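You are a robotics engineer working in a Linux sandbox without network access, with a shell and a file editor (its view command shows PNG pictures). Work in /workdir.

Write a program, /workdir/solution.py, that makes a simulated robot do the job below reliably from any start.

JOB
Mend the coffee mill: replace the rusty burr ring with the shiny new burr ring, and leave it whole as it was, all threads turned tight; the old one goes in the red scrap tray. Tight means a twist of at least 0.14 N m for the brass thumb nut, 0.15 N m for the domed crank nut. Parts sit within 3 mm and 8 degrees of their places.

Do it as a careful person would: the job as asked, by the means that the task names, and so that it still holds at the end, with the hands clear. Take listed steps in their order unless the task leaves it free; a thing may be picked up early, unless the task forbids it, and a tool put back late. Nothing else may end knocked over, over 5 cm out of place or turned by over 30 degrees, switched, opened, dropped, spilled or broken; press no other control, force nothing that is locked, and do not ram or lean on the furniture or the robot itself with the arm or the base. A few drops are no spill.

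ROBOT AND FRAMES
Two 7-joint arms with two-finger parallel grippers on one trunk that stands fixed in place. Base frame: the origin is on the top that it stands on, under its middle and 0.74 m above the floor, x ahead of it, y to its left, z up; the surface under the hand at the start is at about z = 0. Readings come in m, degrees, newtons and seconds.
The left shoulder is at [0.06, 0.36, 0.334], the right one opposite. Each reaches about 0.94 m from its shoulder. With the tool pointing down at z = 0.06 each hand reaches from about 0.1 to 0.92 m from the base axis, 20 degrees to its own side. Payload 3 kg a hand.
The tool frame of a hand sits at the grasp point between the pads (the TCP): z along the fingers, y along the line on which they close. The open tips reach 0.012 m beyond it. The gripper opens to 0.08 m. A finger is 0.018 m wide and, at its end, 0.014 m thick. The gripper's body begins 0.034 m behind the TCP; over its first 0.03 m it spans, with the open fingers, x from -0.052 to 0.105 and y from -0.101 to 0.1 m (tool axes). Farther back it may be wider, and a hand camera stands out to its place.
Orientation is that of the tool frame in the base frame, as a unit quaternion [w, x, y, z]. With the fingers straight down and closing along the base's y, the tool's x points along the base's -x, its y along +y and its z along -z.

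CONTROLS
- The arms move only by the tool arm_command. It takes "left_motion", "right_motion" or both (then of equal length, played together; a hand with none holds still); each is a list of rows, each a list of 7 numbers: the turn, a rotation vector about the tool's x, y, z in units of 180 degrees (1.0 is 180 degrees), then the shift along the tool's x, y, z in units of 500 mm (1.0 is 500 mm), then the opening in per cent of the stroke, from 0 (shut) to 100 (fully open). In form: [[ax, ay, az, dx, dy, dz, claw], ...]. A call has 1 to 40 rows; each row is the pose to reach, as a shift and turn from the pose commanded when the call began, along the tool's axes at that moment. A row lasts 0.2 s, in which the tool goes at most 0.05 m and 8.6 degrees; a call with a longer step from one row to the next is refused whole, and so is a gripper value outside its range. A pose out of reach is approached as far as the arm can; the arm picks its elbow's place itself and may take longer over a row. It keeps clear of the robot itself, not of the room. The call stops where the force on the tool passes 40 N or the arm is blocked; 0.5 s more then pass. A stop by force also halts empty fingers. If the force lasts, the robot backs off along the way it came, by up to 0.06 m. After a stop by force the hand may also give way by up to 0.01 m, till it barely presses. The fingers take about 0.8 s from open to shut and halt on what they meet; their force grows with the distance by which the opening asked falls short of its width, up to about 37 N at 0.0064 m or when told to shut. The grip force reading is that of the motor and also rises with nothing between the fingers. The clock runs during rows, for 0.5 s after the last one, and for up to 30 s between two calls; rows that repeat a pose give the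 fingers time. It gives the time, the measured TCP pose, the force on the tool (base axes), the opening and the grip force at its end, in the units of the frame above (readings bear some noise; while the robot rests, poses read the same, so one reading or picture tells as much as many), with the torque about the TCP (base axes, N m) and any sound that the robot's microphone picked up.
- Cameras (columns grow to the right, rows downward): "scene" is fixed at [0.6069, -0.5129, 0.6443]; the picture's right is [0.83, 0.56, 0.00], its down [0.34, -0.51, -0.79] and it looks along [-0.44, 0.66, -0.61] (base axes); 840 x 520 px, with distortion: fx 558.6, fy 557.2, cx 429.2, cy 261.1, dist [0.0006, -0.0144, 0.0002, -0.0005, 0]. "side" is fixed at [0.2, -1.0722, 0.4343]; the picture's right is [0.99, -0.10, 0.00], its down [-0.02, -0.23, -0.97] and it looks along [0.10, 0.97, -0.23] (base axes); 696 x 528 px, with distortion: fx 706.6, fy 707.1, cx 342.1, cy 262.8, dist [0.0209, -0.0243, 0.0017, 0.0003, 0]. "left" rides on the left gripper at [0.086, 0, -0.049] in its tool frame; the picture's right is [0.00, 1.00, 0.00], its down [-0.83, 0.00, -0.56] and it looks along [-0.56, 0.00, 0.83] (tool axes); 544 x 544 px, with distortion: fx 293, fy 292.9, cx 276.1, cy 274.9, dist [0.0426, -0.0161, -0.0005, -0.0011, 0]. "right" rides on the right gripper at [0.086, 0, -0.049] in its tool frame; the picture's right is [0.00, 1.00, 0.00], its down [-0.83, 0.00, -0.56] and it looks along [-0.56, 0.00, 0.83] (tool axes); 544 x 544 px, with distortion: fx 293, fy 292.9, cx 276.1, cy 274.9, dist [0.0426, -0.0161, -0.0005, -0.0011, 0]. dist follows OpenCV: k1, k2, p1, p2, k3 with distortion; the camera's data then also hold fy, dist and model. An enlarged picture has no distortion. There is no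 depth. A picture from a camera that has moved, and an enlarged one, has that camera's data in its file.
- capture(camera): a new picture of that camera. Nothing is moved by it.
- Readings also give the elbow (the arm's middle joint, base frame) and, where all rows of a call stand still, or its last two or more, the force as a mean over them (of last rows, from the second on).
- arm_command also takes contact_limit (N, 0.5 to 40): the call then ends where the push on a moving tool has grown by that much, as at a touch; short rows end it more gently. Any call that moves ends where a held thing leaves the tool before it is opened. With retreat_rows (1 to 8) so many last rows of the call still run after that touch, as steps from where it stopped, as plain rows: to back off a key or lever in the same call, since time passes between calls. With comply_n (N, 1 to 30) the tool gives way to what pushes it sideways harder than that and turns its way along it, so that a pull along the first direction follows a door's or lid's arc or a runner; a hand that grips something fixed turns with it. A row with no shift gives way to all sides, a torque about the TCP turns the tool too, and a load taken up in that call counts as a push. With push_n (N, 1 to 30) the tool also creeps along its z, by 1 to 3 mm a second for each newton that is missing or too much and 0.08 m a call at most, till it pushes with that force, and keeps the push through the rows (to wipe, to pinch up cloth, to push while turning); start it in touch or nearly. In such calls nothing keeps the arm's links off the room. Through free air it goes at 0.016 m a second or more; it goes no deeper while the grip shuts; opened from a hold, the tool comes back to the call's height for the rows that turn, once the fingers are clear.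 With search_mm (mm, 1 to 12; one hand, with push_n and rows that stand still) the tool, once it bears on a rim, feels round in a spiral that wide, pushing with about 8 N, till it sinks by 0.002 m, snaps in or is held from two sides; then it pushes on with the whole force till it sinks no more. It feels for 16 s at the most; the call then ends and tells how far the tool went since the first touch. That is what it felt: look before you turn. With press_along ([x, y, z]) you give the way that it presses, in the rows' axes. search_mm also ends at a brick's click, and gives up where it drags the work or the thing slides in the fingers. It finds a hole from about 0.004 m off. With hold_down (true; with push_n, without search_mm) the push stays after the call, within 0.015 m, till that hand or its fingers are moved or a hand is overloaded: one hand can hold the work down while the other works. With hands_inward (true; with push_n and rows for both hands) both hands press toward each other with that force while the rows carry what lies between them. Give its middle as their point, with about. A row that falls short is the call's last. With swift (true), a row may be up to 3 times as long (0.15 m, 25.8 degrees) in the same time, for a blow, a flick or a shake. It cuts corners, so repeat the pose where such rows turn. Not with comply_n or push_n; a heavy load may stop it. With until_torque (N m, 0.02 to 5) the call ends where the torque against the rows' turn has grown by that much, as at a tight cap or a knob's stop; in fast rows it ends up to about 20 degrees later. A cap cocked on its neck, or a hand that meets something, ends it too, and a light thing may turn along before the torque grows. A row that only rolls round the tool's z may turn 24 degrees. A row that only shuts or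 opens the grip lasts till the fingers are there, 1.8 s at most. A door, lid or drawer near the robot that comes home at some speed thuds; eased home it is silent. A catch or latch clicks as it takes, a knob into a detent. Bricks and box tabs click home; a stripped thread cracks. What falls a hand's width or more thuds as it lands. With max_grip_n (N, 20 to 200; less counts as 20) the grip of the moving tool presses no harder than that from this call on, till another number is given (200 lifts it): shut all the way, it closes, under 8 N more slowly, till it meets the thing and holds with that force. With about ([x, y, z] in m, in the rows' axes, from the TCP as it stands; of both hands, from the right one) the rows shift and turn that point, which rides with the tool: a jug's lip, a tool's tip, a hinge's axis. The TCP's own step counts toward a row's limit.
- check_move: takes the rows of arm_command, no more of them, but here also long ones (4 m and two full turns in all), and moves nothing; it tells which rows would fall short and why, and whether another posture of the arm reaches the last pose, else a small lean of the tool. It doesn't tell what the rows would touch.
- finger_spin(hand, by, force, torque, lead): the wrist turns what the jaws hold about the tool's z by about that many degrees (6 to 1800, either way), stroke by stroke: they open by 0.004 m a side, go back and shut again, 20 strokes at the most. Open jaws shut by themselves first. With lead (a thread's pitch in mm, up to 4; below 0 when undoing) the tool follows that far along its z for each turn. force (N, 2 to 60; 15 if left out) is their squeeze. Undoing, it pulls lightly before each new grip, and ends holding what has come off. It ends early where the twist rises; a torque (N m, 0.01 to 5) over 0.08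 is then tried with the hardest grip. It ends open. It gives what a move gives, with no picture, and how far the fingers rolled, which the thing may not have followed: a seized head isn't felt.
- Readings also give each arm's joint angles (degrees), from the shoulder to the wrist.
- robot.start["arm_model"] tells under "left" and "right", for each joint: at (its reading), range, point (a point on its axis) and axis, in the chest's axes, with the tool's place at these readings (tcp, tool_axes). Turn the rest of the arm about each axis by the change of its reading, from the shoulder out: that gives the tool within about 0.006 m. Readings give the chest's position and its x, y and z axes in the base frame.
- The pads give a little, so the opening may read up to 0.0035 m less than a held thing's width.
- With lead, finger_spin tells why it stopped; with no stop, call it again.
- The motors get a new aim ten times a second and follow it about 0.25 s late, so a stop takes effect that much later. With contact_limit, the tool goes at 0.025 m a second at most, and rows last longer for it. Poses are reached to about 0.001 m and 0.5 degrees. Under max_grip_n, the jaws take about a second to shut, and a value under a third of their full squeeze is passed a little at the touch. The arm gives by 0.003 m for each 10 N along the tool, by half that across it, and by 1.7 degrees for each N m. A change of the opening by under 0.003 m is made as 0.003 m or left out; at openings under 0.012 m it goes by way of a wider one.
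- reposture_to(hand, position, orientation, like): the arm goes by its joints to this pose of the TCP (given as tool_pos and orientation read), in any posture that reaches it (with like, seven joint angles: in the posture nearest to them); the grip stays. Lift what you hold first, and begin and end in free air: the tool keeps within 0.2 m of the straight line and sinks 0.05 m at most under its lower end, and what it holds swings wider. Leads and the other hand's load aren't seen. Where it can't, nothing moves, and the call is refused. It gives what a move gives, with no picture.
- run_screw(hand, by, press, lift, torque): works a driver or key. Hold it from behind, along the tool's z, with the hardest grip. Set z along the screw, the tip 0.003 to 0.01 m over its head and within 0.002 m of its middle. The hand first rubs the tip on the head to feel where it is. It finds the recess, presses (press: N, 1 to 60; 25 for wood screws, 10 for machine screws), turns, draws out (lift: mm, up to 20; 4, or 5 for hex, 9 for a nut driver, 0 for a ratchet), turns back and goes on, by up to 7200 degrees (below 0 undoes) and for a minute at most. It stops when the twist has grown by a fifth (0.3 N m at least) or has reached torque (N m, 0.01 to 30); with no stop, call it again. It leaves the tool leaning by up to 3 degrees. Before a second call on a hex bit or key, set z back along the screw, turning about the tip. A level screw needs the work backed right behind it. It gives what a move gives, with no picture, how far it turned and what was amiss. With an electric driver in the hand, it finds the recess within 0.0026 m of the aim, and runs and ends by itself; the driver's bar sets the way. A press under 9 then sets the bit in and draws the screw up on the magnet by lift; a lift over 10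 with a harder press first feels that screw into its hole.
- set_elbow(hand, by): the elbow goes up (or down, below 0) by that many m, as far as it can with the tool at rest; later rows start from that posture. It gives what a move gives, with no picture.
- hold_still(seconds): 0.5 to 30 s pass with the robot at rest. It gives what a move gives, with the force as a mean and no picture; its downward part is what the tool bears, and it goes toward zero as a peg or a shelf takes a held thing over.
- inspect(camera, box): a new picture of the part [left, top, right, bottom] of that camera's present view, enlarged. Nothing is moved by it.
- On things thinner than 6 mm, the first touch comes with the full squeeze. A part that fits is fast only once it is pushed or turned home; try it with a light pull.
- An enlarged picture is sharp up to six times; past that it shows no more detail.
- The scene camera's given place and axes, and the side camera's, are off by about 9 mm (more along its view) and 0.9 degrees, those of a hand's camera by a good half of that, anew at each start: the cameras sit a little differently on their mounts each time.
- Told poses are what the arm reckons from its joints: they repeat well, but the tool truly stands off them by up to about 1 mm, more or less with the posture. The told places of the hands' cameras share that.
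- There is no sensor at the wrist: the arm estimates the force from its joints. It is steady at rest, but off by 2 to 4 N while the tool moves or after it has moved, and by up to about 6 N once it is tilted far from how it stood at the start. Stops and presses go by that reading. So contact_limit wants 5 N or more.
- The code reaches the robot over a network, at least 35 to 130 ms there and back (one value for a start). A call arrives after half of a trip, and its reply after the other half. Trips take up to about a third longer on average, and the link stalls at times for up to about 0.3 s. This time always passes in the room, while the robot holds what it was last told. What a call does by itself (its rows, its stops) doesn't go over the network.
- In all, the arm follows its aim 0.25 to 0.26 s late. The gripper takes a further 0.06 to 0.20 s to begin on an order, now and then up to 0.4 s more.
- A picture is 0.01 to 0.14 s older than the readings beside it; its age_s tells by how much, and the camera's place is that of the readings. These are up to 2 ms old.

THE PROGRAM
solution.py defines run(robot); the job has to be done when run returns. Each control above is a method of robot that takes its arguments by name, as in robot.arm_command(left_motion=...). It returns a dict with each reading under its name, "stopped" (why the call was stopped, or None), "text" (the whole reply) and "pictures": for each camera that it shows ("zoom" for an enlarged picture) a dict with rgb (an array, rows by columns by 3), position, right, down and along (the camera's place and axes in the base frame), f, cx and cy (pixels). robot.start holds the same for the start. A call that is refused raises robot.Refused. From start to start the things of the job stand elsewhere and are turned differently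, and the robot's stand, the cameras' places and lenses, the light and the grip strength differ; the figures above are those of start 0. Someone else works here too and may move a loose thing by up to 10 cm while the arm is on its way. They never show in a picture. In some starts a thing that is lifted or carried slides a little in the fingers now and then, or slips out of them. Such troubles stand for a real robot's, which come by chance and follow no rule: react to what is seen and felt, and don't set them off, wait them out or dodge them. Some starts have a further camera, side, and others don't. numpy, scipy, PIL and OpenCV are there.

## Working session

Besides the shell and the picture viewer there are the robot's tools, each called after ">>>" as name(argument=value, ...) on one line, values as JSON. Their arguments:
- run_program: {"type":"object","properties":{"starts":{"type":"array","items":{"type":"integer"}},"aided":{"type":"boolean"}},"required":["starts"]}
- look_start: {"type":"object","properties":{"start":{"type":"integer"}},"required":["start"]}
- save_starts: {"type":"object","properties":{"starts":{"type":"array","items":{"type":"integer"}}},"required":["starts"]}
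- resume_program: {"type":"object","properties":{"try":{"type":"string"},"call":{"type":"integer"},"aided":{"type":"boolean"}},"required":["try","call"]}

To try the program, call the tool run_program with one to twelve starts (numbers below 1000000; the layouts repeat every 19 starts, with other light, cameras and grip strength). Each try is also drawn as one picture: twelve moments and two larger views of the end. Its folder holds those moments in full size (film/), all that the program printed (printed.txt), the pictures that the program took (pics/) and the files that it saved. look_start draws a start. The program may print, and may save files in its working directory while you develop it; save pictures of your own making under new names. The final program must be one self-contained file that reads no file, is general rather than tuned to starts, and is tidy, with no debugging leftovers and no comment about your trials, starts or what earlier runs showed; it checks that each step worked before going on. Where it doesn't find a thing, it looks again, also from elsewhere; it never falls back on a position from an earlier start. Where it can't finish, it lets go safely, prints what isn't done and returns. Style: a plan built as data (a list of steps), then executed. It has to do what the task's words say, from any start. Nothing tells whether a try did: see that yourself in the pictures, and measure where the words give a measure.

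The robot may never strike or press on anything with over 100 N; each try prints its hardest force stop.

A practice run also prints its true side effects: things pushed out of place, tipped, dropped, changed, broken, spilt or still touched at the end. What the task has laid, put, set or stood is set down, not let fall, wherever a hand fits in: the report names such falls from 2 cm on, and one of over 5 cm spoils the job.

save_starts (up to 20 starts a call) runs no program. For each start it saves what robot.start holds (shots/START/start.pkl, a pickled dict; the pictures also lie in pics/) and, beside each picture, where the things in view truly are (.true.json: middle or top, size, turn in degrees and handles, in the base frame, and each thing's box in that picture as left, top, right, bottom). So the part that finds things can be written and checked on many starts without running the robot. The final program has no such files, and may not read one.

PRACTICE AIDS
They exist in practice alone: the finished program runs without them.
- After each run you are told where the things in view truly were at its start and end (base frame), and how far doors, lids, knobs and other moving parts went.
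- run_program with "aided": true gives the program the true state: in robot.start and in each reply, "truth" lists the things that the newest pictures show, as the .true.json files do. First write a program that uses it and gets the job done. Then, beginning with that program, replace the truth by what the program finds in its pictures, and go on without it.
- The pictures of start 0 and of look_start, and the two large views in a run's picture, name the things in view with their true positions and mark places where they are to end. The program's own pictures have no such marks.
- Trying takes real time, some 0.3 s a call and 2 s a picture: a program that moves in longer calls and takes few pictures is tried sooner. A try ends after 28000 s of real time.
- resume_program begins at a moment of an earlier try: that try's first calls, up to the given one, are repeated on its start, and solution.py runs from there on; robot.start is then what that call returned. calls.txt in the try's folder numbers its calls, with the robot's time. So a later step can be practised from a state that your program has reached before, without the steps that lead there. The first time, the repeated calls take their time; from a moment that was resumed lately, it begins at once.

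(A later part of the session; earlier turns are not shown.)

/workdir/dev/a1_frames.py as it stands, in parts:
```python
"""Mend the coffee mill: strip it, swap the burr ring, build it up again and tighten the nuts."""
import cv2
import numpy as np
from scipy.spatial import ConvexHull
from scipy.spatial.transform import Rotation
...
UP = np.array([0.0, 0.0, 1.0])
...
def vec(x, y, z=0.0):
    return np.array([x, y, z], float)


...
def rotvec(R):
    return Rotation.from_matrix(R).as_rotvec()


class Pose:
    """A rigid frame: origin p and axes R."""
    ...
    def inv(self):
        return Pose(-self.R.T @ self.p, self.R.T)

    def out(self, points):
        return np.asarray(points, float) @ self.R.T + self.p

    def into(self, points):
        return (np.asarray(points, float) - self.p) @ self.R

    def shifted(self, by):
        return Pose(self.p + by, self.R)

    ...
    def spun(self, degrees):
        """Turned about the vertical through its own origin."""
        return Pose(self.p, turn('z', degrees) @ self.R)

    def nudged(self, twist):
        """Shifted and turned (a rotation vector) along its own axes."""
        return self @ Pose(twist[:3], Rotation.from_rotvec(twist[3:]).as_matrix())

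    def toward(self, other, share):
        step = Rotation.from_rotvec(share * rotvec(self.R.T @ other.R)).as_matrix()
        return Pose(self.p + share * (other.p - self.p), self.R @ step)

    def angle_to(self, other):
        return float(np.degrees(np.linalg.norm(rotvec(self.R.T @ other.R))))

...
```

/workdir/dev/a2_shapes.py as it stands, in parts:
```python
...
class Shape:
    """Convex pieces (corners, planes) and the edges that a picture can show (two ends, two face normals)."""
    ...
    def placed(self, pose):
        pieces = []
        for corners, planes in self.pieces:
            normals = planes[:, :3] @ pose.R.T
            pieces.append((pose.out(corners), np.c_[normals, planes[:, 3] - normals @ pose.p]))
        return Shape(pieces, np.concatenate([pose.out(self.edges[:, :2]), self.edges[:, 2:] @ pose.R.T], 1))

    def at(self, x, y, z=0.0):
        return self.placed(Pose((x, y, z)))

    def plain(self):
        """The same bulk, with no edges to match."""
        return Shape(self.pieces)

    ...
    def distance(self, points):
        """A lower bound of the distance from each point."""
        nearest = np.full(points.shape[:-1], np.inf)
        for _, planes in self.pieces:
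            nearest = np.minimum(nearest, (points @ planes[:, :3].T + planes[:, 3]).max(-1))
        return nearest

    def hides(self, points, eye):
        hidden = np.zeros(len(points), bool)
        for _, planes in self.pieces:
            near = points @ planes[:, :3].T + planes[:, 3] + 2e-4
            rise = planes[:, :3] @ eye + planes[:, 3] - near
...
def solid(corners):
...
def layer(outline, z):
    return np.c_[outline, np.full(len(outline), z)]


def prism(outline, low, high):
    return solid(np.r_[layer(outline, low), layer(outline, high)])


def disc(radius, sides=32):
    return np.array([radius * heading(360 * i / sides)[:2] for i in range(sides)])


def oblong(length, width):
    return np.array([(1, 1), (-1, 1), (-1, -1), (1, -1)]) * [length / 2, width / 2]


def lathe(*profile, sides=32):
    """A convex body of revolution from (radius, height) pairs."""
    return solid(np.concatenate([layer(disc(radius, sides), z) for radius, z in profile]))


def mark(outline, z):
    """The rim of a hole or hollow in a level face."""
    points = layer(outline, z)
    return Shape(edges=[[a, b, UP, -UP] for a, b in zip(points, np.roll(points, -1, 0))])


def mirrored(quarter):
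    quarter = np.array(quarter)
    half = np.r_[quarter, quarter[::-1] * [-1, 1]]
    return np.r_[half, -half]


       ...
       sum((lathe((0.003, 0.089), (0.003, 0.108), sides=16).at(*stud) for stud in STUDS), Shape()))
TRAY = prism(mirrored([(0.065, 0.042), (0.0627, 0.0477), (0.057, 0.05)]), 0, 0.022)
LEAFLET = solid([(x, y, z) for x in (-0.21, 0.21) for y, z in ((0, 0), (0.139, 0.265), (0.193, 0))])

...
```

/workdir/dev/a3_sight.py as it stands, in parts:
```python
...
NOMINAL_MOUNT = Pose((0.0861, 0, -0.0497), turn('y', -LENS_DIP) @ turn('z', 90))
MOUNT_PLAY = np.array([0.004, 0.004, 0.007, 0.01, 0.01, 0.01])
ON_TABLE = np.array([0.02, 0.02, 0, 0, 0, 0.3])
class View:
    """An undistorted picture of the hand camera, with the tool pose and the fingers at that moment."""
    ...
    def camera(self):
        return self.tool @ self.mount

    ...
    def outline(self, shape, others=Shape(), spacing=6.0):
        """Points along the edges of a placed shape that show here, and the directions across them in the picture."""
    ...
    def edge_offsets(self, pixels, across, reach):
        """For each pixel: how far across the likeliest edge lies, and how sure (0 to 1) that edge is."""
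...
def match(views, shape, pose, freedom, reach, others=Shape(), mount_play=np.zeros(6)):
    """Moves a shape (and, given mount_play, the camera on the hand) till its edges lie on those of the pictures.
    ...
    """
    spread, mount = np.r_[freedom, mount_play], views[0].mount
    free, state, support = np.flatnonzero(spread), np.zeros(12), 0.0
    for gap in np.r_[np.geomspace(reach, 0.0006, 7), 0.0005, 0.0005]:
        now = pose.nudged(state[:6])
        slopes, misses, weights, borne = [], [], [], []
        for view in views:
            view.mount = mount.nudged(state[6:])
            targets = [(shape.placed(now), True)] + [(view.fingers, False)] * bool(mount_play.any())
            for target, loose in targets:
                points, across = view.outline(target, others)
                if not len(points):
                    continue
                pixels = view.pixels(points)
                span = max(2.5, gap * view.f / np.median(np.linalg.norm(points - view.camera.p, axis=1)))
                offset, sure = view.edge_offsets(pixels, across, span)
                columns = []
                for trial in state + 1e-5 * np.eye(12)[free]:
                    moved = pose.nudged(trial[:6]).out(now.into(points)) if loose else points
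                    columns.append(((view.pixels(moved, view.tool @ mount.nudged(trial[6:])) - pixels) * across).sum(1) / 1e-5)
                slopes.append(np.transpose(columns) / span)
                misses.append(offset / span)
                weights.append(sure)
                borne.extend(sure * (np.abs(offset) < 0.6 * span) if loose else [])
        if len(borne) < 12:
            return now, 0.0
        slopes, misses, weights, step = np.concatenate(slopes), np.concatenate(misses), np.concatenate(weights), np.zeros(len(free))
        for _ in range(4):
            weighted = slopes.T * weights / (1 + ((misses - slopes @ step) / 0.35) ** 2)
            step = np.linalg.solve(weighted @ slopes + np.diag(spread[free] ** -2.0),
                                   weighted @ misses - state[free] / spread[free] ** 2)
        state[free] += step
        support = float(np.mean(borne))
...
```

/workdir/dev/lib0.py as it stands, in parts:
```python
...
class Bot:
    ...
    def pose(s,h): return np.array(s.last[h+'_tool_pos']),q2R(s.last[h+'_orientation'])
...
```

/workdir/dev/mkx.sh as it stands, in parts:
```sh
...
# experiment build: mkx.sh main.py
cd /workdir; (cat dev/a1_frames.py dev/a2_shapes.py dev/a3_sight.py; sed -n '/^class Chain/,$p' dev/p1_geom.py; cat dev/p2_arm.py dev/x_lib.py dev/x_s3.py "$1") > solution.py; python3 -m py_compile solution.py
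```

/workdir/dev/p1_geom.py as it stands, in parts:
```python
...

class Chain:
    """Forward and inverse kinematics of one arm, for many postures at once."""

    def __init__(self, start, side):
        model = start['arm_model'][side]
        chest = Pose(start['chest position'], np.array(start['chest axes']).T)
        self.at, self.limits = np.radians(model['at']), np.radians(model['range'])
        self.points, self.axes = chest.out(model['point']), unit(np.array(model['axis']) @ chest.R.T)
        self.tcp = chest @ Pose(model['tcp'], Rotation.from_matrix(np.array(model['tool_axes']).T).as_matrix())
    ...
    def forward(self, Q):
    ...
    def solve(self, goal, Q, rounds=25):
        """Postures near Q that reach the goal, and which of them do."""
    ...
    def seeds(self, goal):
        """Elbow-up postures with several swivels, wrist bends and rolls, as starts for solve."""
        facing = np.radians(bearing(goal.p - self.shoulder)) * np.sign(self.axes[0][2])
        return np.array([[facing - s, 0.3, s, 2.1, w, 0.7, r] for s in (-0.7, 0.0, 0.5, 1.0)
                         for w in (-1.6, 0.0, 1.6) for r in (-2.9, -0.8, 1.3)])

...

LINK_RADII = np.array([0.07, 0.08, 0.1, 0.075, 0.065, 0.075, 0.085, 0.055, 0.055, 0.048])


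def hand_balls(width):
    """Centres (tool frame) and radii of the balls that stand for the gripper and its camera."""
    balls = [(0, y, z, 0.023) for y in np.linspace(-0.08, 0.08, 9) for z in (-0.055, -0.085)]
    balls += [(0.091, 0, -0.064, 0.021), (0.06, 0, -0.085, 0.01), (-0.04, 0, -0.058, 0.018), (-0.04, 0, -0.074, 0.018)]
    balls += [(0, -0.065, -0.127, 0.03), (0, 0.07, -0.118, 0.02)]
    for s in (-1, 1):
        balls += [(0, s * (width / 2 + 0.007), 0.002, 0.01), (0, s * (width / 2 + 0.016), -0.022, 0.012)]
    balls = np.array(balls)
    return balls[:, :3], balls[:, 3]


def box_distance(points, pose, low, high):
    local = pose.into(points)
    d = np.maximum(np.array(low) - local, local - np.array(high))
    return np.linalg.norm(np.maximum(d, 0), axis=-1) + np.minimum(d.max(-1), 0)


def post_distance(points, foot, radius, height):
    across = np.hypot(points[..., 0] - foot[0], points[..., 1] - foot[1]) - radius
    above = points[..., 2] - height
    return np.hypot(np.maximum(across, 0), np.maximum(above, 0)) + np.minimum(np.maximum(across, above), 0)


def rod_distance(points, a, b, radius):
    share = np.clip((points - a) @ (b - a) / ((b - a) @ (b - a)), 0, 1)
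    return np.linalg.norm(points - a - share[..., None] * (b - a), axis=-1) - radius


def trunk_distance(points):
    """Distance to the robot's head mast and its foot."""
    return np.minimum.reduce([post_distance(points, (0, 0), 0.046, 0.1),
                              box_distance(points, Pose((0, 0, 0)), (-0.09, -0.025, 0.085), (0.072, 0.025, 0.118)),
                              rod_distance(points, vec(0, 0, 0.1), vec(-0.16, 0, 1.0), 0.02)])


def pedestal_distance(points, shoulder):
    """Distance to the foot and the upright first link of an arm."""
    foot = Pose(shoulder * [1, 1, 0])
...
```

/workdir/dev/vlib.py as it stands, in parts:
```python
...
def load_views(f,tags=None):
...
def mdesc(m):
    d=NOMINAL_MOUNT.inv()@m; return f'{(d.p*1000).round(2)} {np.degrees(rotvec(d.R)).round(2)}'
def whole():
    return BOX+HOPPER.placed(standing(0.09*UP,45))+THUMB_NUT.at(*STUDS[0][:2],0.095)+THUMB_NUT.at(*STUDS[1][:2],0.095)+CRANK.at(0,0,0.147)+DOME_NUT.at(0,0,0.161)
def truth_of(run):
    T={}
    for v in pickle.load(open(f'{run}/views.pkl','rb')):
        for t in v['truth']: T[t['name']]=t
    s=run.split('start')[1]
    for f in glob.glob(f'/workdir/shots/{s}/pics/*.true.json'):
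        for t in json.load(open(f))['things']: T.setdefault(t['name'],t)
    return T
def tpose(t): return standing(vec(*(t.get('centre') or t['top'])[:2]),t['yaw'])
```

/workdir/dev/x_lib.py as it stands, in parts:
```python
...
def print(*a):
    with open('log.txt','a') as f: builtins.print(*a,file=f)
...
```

View /tmp/m.png

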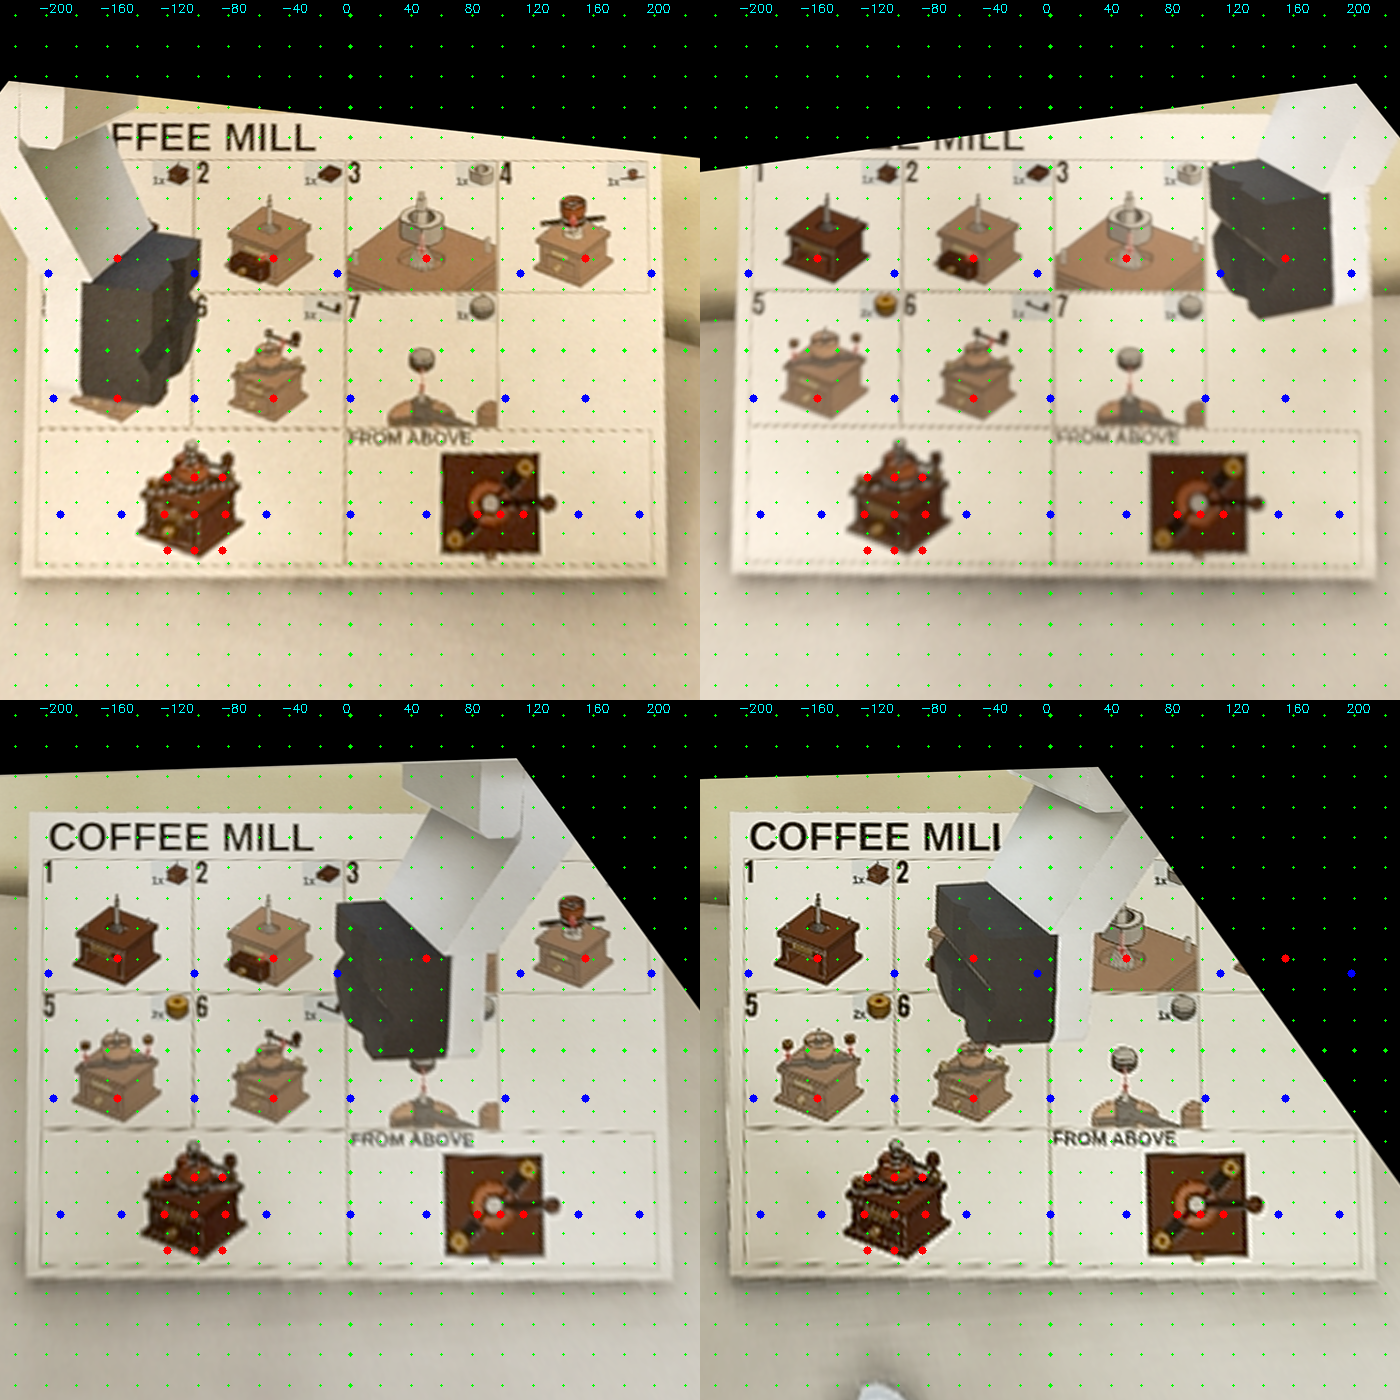

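```bash
cd /workdir; python3 - <<'E'
s=open('dev/a3_sight.py').read()
old=s[s.index("            targets = [(shape.placed(now), True)]"):s.index("        if len(borne) < 12")]
new='''            points, across = view.outline(shape.placed(now), others)
            if not len(points):
                continue
            pixels = view.pixels(points)
            span = max(2.5, gap * view.f / np.median(np.linalg.norm(points - view.camera.p, axis=1)))
            offset, sure = view.edge_offsets(pixels, across, span)
            moved = [view.pixels(pose.nudged(trial[:6]).out(now.into(points)), view.tool @ mount.nudged(trial[6:]))
                     for trial in state + 1e-5 * np.eye(12)[free]]
            slopes.append(((moved - pixels) * across).sum(2).T / 1e-5 / span)
            misses.append(offset / span)
            weights.append(sure)
            borne.extend(sure * (np.abs(offset) < 0.6 * span))
'''
s=s.replace(old,new)
open('dev/a3_sight.py','w').write(s)
E
cat > /tmp/c5.py <<'E'
exec(open('/workdir/dev/vlib.py').read())
runs=sorted(glob.glob('runs/029_*'))+['runs/017_start10','runs/017_start12','runs/017_start15']
W=whole(); rng=np.random.default_rng(0)
for r in runs:
    A=load_views(r+'/views.pkl'); T=truth_of(r); t=tpose(T['coffee mill box']); C=[v for v in A if v.tag=='cal']; out=[]
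    if not C: continue
    for k in range(4):
        P=t.shifted(rng.normal(0,0.007,3)*[1,1,0]).spun(rng.normal(0,1.5))
        for c in C: c.mount=NOMINAL_MOUNT
        ss=[]
        for reach in (0.024,0.012,0.004):
            P,s=match(C,W,P,ON_TABLE,reach,mount_play=MOUNT_PLAY); ss.append(round(s,2))
        out.append((ss,((P.p-t.p)*1000).round(1)[:2].tolist()))
    print(r,out,mdesc(C[0].mount))
    pickle.dump((C[0].mount.p,C[0].mount.R,P.p,P.R),open(r+'/cal.pkl','wb'))
E
python3 /tmp/c5.py
```

```text
runs/029_start0 [([0.69, 0.7, 0.69], [-0.4, 0.8]), ([0.7, 0.69, 0.69], [-0.4, 0.8]), ([0.69, 0.69, 0.69], [-0.4, 0.8]), ([0.23, 0.39, 0.39], [-11.1, 4.8])] [0.82 7.93 4.49] [0.24 0.33 0.22]
runs/029_start1 [([0.7, 0.71, 0.7], [0.4, 0.8]), ([0.7, 0.7, 0.7], [0.4, 0.8]), ([0.7, 0.7, 0.7], [0.4, 0.8]), ([0.7, 0.7, 0.7], [0.4, 0.8])] [ 4.58  3.17 -5.98] [ 0.59  0.19 -0.01]
runs/029_start11 [([0.68, 0.68, 0.68], [-0.5, 0.1]), ([0.68, 0.68, 0.68], [-0.6, 0.0]), ([0.67, 0.68, 0.68], [-0.5, 0.1]), ([0.68, 0.68, 0.68], [-0.5, 0.1])] [ 2.94 -3.35 10.71] [-0.    0.04  0.  ]
runs/029_start2 [([0.55, 0.6, 0.58], [-0.4, -0.1]), ([0.59, 0.59, 0.59], [-0.4, -0.1]), ([0.59, 0.6, 0.59], [-0.4, -0.1]), ([0.58, 0.6, 0.58], [-0.4, -0.1])] [ 2.46 -0.1   8.66] [ 0.72  0.33 -0.02]
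runs/029_start4 [([0.68, 0.68, 0.69], [0.4, -0.1]), ([0.37, 0.69, 0.69], [0.4, -0.1]), ([0.68, 0.69, 0.69], [0.4, -0.1]), ([0.68, 0.68, 0.69], [0.4, -0.1])] [ 6.77  7.33 -8.36] [ 0.45  0.01 -0.12]
runs/029_start5 [([0.6, 0.59, 0.6], [-1.2, 0.1]), ([0.6, 0.59, 0.6], [-1.2, 0.1]), ([0.61, 0.6, 0.6], [-1.2, 0.1]), ([0.6, 0.6, 0.6], [-1.2, 0.1])] [-6.1  -2.07 -0.26] [0.57 0.09 0.23]
runs/029_start6 [([0.6, 0.6, 0.61], [0.9, 0.6]), ([0.6, 0.61, 0.61], [0.9, 0.6]), ([0.61, 0.61, 0.61], [0.9, 0.6]), ([0.19, 0.28, 0.3], [-6.8, 8.8])] [-6.21  0.82 12.45] [ 0.55 -0.21  0.07]
runs/029_start7 [([0.69, 0.69, 0.69], [0.7, -1.0]), ([0.17, 0.2, 0.23], [2.9, 0.7]), ([0.68, 0.69, 0.69], [0.7, -1.0]), ([0.69, 0.69, 0.69], [0.7, -1.0])] [-5.93  2.17 10.06] [ 0.32 -0.15 -0.02]
runs/029_start8 [([0.66, 0.66, 0.67], [-0.7, 0.4]), ([0.66, 0.66, 0.65], [-0.7, 0.4]), ([0.66, 0.65, 0.66], [-0.7, 0.4]), ([0.66, 0.65, 0.65], [-0.7, 0.4])] [ 0.43 -0.13 -6.63] [ 0.55  0.01 -0.02]
runs/029_start9 [([0.68, 0.68, 0.68], [0.1, -0.0]), ([0.68, 0.68, 0.68], [0.1, -0.0]), ([0.68, 0.68, 0.68], [0.1, -0.0]), ([0.68, 0.68, 0.68], [0.1, -0.0])] [ 0.65 -0.12  0.39] [ 0.7   0.22 -0.15]
runs/017_start10 [([0.72, 0.72, 0.72], [1.0, 0.6]), ([0.71, 0.72, 0.72], [1.0, 0.6]), ([0.71, 0.72, 0.72], [1.0, 0.6]), ([0.71, 0.71, 0.72], [1.0, 0.6])] [ -3.79   1.06 -12.37] [ 0.8  -0.1   0.06]
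runs/017_start12 [([0.24, 0.6, 0.6], [-0.2, 0.0]), ([0.61, 0.6, 0.6], [-0.2, 0.0]), ([0.61, 0.6, 0.6], [-0.2, 0.0]), ([0.61, 0.6, 0.6], [-0.2, 0.0])] [ 3.55  0.29 11.54] [-0.1  -0.06 -0.04]
```

```bash
cd /workdir; python3 - <<'E'
s=open('dev/a1_frames.py').read()
s=s.replace('''import cv2
import numpy as np
''','''from collections import namedtuple
from itertools import product

import cv2
import numpy as np
''')
open('dev/a1_frames.py','w').write(s)
s=open('dev/a2_shapes.py').read()
s=s.replace('''TRAY = prism(mirrored([(0.065, 0.042), (0.0627, 0.0477), (0.057, 0.05)]), 0, 0.022)
''','''TRAY_FLOOR = 0.004
TRAY = (Shape(edges=prism(mirrored([(0.065, 0.042), (0.0627, 0.0477), (0.057, 0.05)]), 0, 0.022).edges) +
        sum((prism(oblong(0.116, 0.003), 0, 0.022).at(0, side * 0.048) + prism(oblong(0.003, 0.086), 0, 0.022).at(side * 0.063, 0)
             for side in (-1, 1)), Shape()).plain())
''')
s=s.replace('''        nearest = np.full(points.shape[:-1], np.inf)
        for _, planes in self.pieces:
            nearest = np.minimum(nearest, (points @ planes[:, :3].T + planes[:, 3]).max(-1))
        return nearest
''','''        nearest = np.full(points.shape[:-1], np.inf)
        for corners, planes in self.pieces:
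            gap = np.linalg.norm(points - np.clip(points, corners.min(0), corners.max(0)), axis=-1)
            near = gap < 0.14
            beyond = (points[near] @ planes[:, :3].T + planes[:, 3]).max(-1)
            gap[near] = np.where(beyond < 0, beyond, np.maximum(beyond, gap[near]))
            nearest = np.minimum(nearest, gap)
        return nearest
''')
s=s.replace('''def mark(outline, z):''','''def rod(a, b, radius):
    ends = Rotation.align_vectors([b - a], [UP])[0].apply(layer(disc(radius, 10), 0))
    return solid(np.r_[a + ends, b + ends])


def mark(outline, z):''')
open('dev/a2_shapes.py','w').write(s)

g=open('dev/p1_geom.py').read()
chain=g[g.index('class Chain'):g.index('LINK_RADII = ')]
open('dev/a5_reach.py','w').write('''

# ---------------------------------------------------------------- reach and clearance

'''+chain+'''LINK_RADII = np.array([0.07, 0.08, 0.1, 0.075, 0.065, 0.075, 0.085, 0.055, 0.055, 0.048])
MAST = (lathe((0.047, 0), (0.047, 0.1), sides=12) + prism(oblong(0.162, 0.05), 0.085, 0.118).at(-0.009, 0) +
        rod(vec(0, 0, 0.1), vec(-0.16, 0, 1.0), 0.022))
PEDESTAL = (prism(oblong(0.16, 0.19), 0, 0.08).at(-0.08, 0) + lathe((0.095, 0), (0.095, 0.15), sides=12) +
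            lathe((0.07, 0.15), (0.07, 0.4), sides=12))


def hand_balls(width, load=Shape()):
    """The gripper, its camera and what it holds, as balls (x, y, z, radius) in the tool frame."""
    balls = [(0, y, z, 0.023) for y in np.linspace(-0.08, 0.08, 9) for z in (-0.055, -0.085)]
    balls += [(0.091, 0, -0.064, 0.021), (0.06, 0, -0.085, 0.01), (-0.04, 0, -0.058, 0.018), (-0.04, 0, -0.074, 0.018)]
    balls += [(0, -0.065, -0.127, 0.03), (0, 0.07, -0.118, 0.02)]
    for side in (-1, 1):
        balls += [(0, side * (width / 2 + 0.007), 0.002, 0.01), (0, side * (width / 2 + 0.016), -0.022, 0.012)]
    for corners, _ in load.pieces:
        balls += [(*corner, 0.002) for corner in corners[::1 + len(corners) // 12]]
    return np.array(balls)


def between(start, goal, shift, angle):
    """Poses along the straight way from start to goal, in steps of at most shift and angle."""
    count = int(max(1, np.ceil(np.linalg.norm(goal.p - start.p) / shift), np.ceil(start.angle_to(goal) / angle - 1e-6)))
    return [start.toward(goal, (i + 1) / count) for i in range(count)]


Route = namedtuple('Route', 'merit path posture choice')
COMFORTABLE = 1.75


class Planner:
    """Finds postures in which the working arm follows a path, clear of the robot itself and of the things."""

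    def __init__(self, chain):
        self.chain, self.body = chain, MAST
        self.own_pedestal = PEDESTAL.at(*chain.shoulder[:2])

    def mind(self, idle_chain, joints):
        """Takes in how the other arm stands."""
        _, _, points, axes = idle_chain.forward(joints[None])
        shoulder, across = idle_chain.shoulder, 0.11 * axes[0, 1]
        self.body = (MAST + PEDESTAL.at(*shoulder[:2]) + rod(shoulder - across, shoulder + across, 0.07) +
                     rod(shoulder, points[0, 3], 0.07))

    def link_room(self, Q, things):
        balls = self.chain.balls(Q)
        room = np.minimum((self.body + things).distance(balls), balls[..., 2])
        room[:, 5:] = np.minimum(room[:, 5:], self.own_pedestal.distance(balls[:, 5:]))
        return (room - LINK_RADII).min(1)

    def hand_room(self, poses, balls, things):
        centres = np.array([pose.out(balls[:, :3]) for pose in poses])
        return ((self.body + self.own_pedestal + things).distance(centres) - balls[:, 3]).min()

    def swing_room(self, start, goal, balls, things):
        """The least clearance on the way by the joints from one posture to another."""
        Q = np.linspace(start, goal, 24)
        p, R, _, _ = self.chain.forward(Q)
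        return min(self.link_room(Q, things).min(), self.hand_room(map(Pose, p, R), balls, things), p[:, 2].min() - 0.1)

    def follow(self, path, balls, things, hand_things):
        """The merit (up to 2) of a path and the best posture to begin it in, or None."""
        poses = path[:1] + [pose for a, b in zip(path, path[1:]) for pose in between(a, b, 0.05, 24)]
        room = self.hand_room(poses, balls, hand_things)
        if room < 0.002:
            return None
        first, reached = self.chain.solve(path[0], self.chain.seeds(path[0]), 30)
        first = first[reached]
        Q, trail = first, []
        for pose in poses:
            if not len(Q):
                return None
            Q, reached = self.chain.solve(pose, Q, 8)
            kept = reached & (self.chain.slack(Q) > 2)
            first, Q, trail = first[kept], Q[kept], [step[kept] for step in trail + [Q]]
        if not len(Q):
            return None
        flat = np.concatenate(trail)
        slack = self.chain.slack(flat).reshape(len(trail), -1).min(0)
        room = np.minimum(room, self.link_room(flat, things).reshape(len(trail), -1).min(0))
        merit = np.minimum(slack / 15, 1) + np.minimum(room / 0.025, 1) - np.abs(first[:, [2, 4]]) @ [0.1, 0.04]
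        best = np.where(room > 0, merit, -9).argmax()
        return (merit[best], first[best]) if room[best] > 0 else None

    def routes(self, options, balls, things, hand_things):
        """The usable ones of some (drawback, path, choice) options, best first; the search ends at a comfortable one."""
        routes = []
        for drawback, path, choice in sorted(options, key=lambda option: option[0]):
            if routes and routes[0].merit > COMFORTABLE - drawback:
                break
            followed = self.follow(path, balls, things, hand_things)
            if followed:
                routes = sorted(routes + [Route(followed[0] - drawback, path, followed[1], choice)], key=lambda route: -route.merit)
        return routes
''')
E
cat > dev/a6_arm.py <<'E'


# ---------------------------------------------------------------- driving an arm

ROW_SHIFT, ROW_TURN, ROW_ROLL, MAX_ROWS, FULL_OPENING = 0.04, 8.0, 23.9, 40, 0.08


class Trouble(Exception):
    """A step did not go as planned."""


class Arm:
    """One arm: its last readings, the pose it was last told (aim), its moves and its camera."""

    def __init__(self, robot, side):
        self.robot, self.side, self.chain = robot, side, Chain(robot.start, side)
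        self.note(robot.start)
        self.aim, self.opening, self.mount = self.pose, min(self.width, FULL_OPENING), NOMINAL_MOUNT
        self.lens = robot.start['pictures'][side]

    def note(self, reply):
        w, x, y, z = reply[self.side + '_orientation']
        self.pose = Pose(reply[self.side + '_tool_pos'], Rotation.from_quat([x, y, z, w]).as_matrix())
        self.joints = np.radians(reply[self.side + '_joint angles'])
        self.width = reply[self.side + '_gripper_width']
        self.force = np.array(reply[self.side + '_ft_force'])
        self.torque = np.array(reply[self.side + '_wrist_torque'])
        self.stopped = reply.get('stopped') or ('out of reach' if 'out of reach' in reply.get('text', '') else None)

    @property
    def sag(self):
        """How far the tool stands above (or below) its aim."""
        return self.pose.p[2] - self.aim.p[2]

    def rows(self, path):
        rows = []
        for pose, opening in path:
            local = self.aim.inv() @ pose
            rows.append([*(rotvec(local.R) / np.pi).tolist(), *(local.p / 0.5).tolist(),
                         float(100 * min(opening / FULL_OPENING, 1))])
        return {self.side + '_motion': rows}

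    def reaches(self, poses):
        """Whether the robot says that it can pass through these poses from where it stands."""
        return 'fall short' not in self.robot.check_move(**self.rows([(pose, self.opening) for pose in poses]))['text']

    def play(self, path, **limits):
        """Runs a list of (pose, opening) and tells whether it ran to its end."""
        for first in range(0, len(path), MAX_ROWS):
            part = path[first:first + MAX_ROWS]
            self.note(self.robot.arm_command(**self.rows(part), **limits))
            self.aim, self.opening = part[-1]
            if self.stopped:
                self.aim = self.pose
                return False
        return True

    def go(self, goal, opening=None, shift=ROW_SHIFT, rest=0, **limits):
        local = self.aim.inv() @ goal
        rolls_only = np.abs(np.r_[local.p[:2], local.R[:2, 2]]).max() < 1e-7
        poses = between(self.aim, goal, shift, ROW_ROLL if rolls_only else ROW_TURN) + [goal] * rest
        return self.play([(pose, self.opening if opening is None else opening) for pose in poses], **limits)

    def grip(self, opening):
        return self.play([(self.aim, opening)])

    def swing(self, goal, joints):
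        """Goes by the joints to a pose in free air; tells whether the robot agreed to."""
        x, y, z, w = Rotation.from_matrix(goal.R).as_quat().tolist()
        try:
            self.note(self.robot.reposture_to(hand=self.side, position=goal.p.tolist(), orientation=[w, x, y, z],
                                              like=np.degrees(joints).tolist()))
        except self.robot.Refused:
            return False
        self.aim = self.pose if self.stopped else goal
        return True

    def insist(self, done):
        if not done:
            raise Trouble(f'the {self.side} arm was stopped: {self.stopped}')

    def look(self, point=None, size=0.0):
        """A picture of `size` m round a point, or of all that the camera sees."""
        side = len(self.lens['rgb'])
        middle, half = np.full(2, side / 2), side / 2
        if point is not None:
            x, y, depth = (self.pose @ self.mount).into(point)
            half = np.clip(self.lens['f'] * size / 2 / max(depth, 0.02), side / 12, half)
            middle = [self.lens['cx'], self.lens['cy']] + self.lens['f'] * np.array([x, y]) / max(depth, 0.02)
        left, top = np.clip(middle - half, 0, side - 2 * half).astype(int).tolist()
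        box = [left, top, left + int(2 * half), top + int(2 * half)]
        return View(self.robot.inspect(camera=self.side, box=box)['pictures']['zoom'], self.width, self.mount)
E
grep -n "left the tool\|blocked\|force" runs/*/calls.txt | cut -c1-220 | head -20; head -12 runs/024_start3/calls.txt | cut -c1-200
```

```text
1 2.3 s arm_command
2 5.2 s arm_command
3 6.8 s arm_command
4 16.5 s arm_command
5 26.1 s arm_command
6 35.6 s arm_command
7 45.2 s arm_command
8 54.8 s arm_command
9 64.3 s arm_command
10 64.3 s inspect
11 74.2 s finger_spin
12 75.3 s arm_command
```

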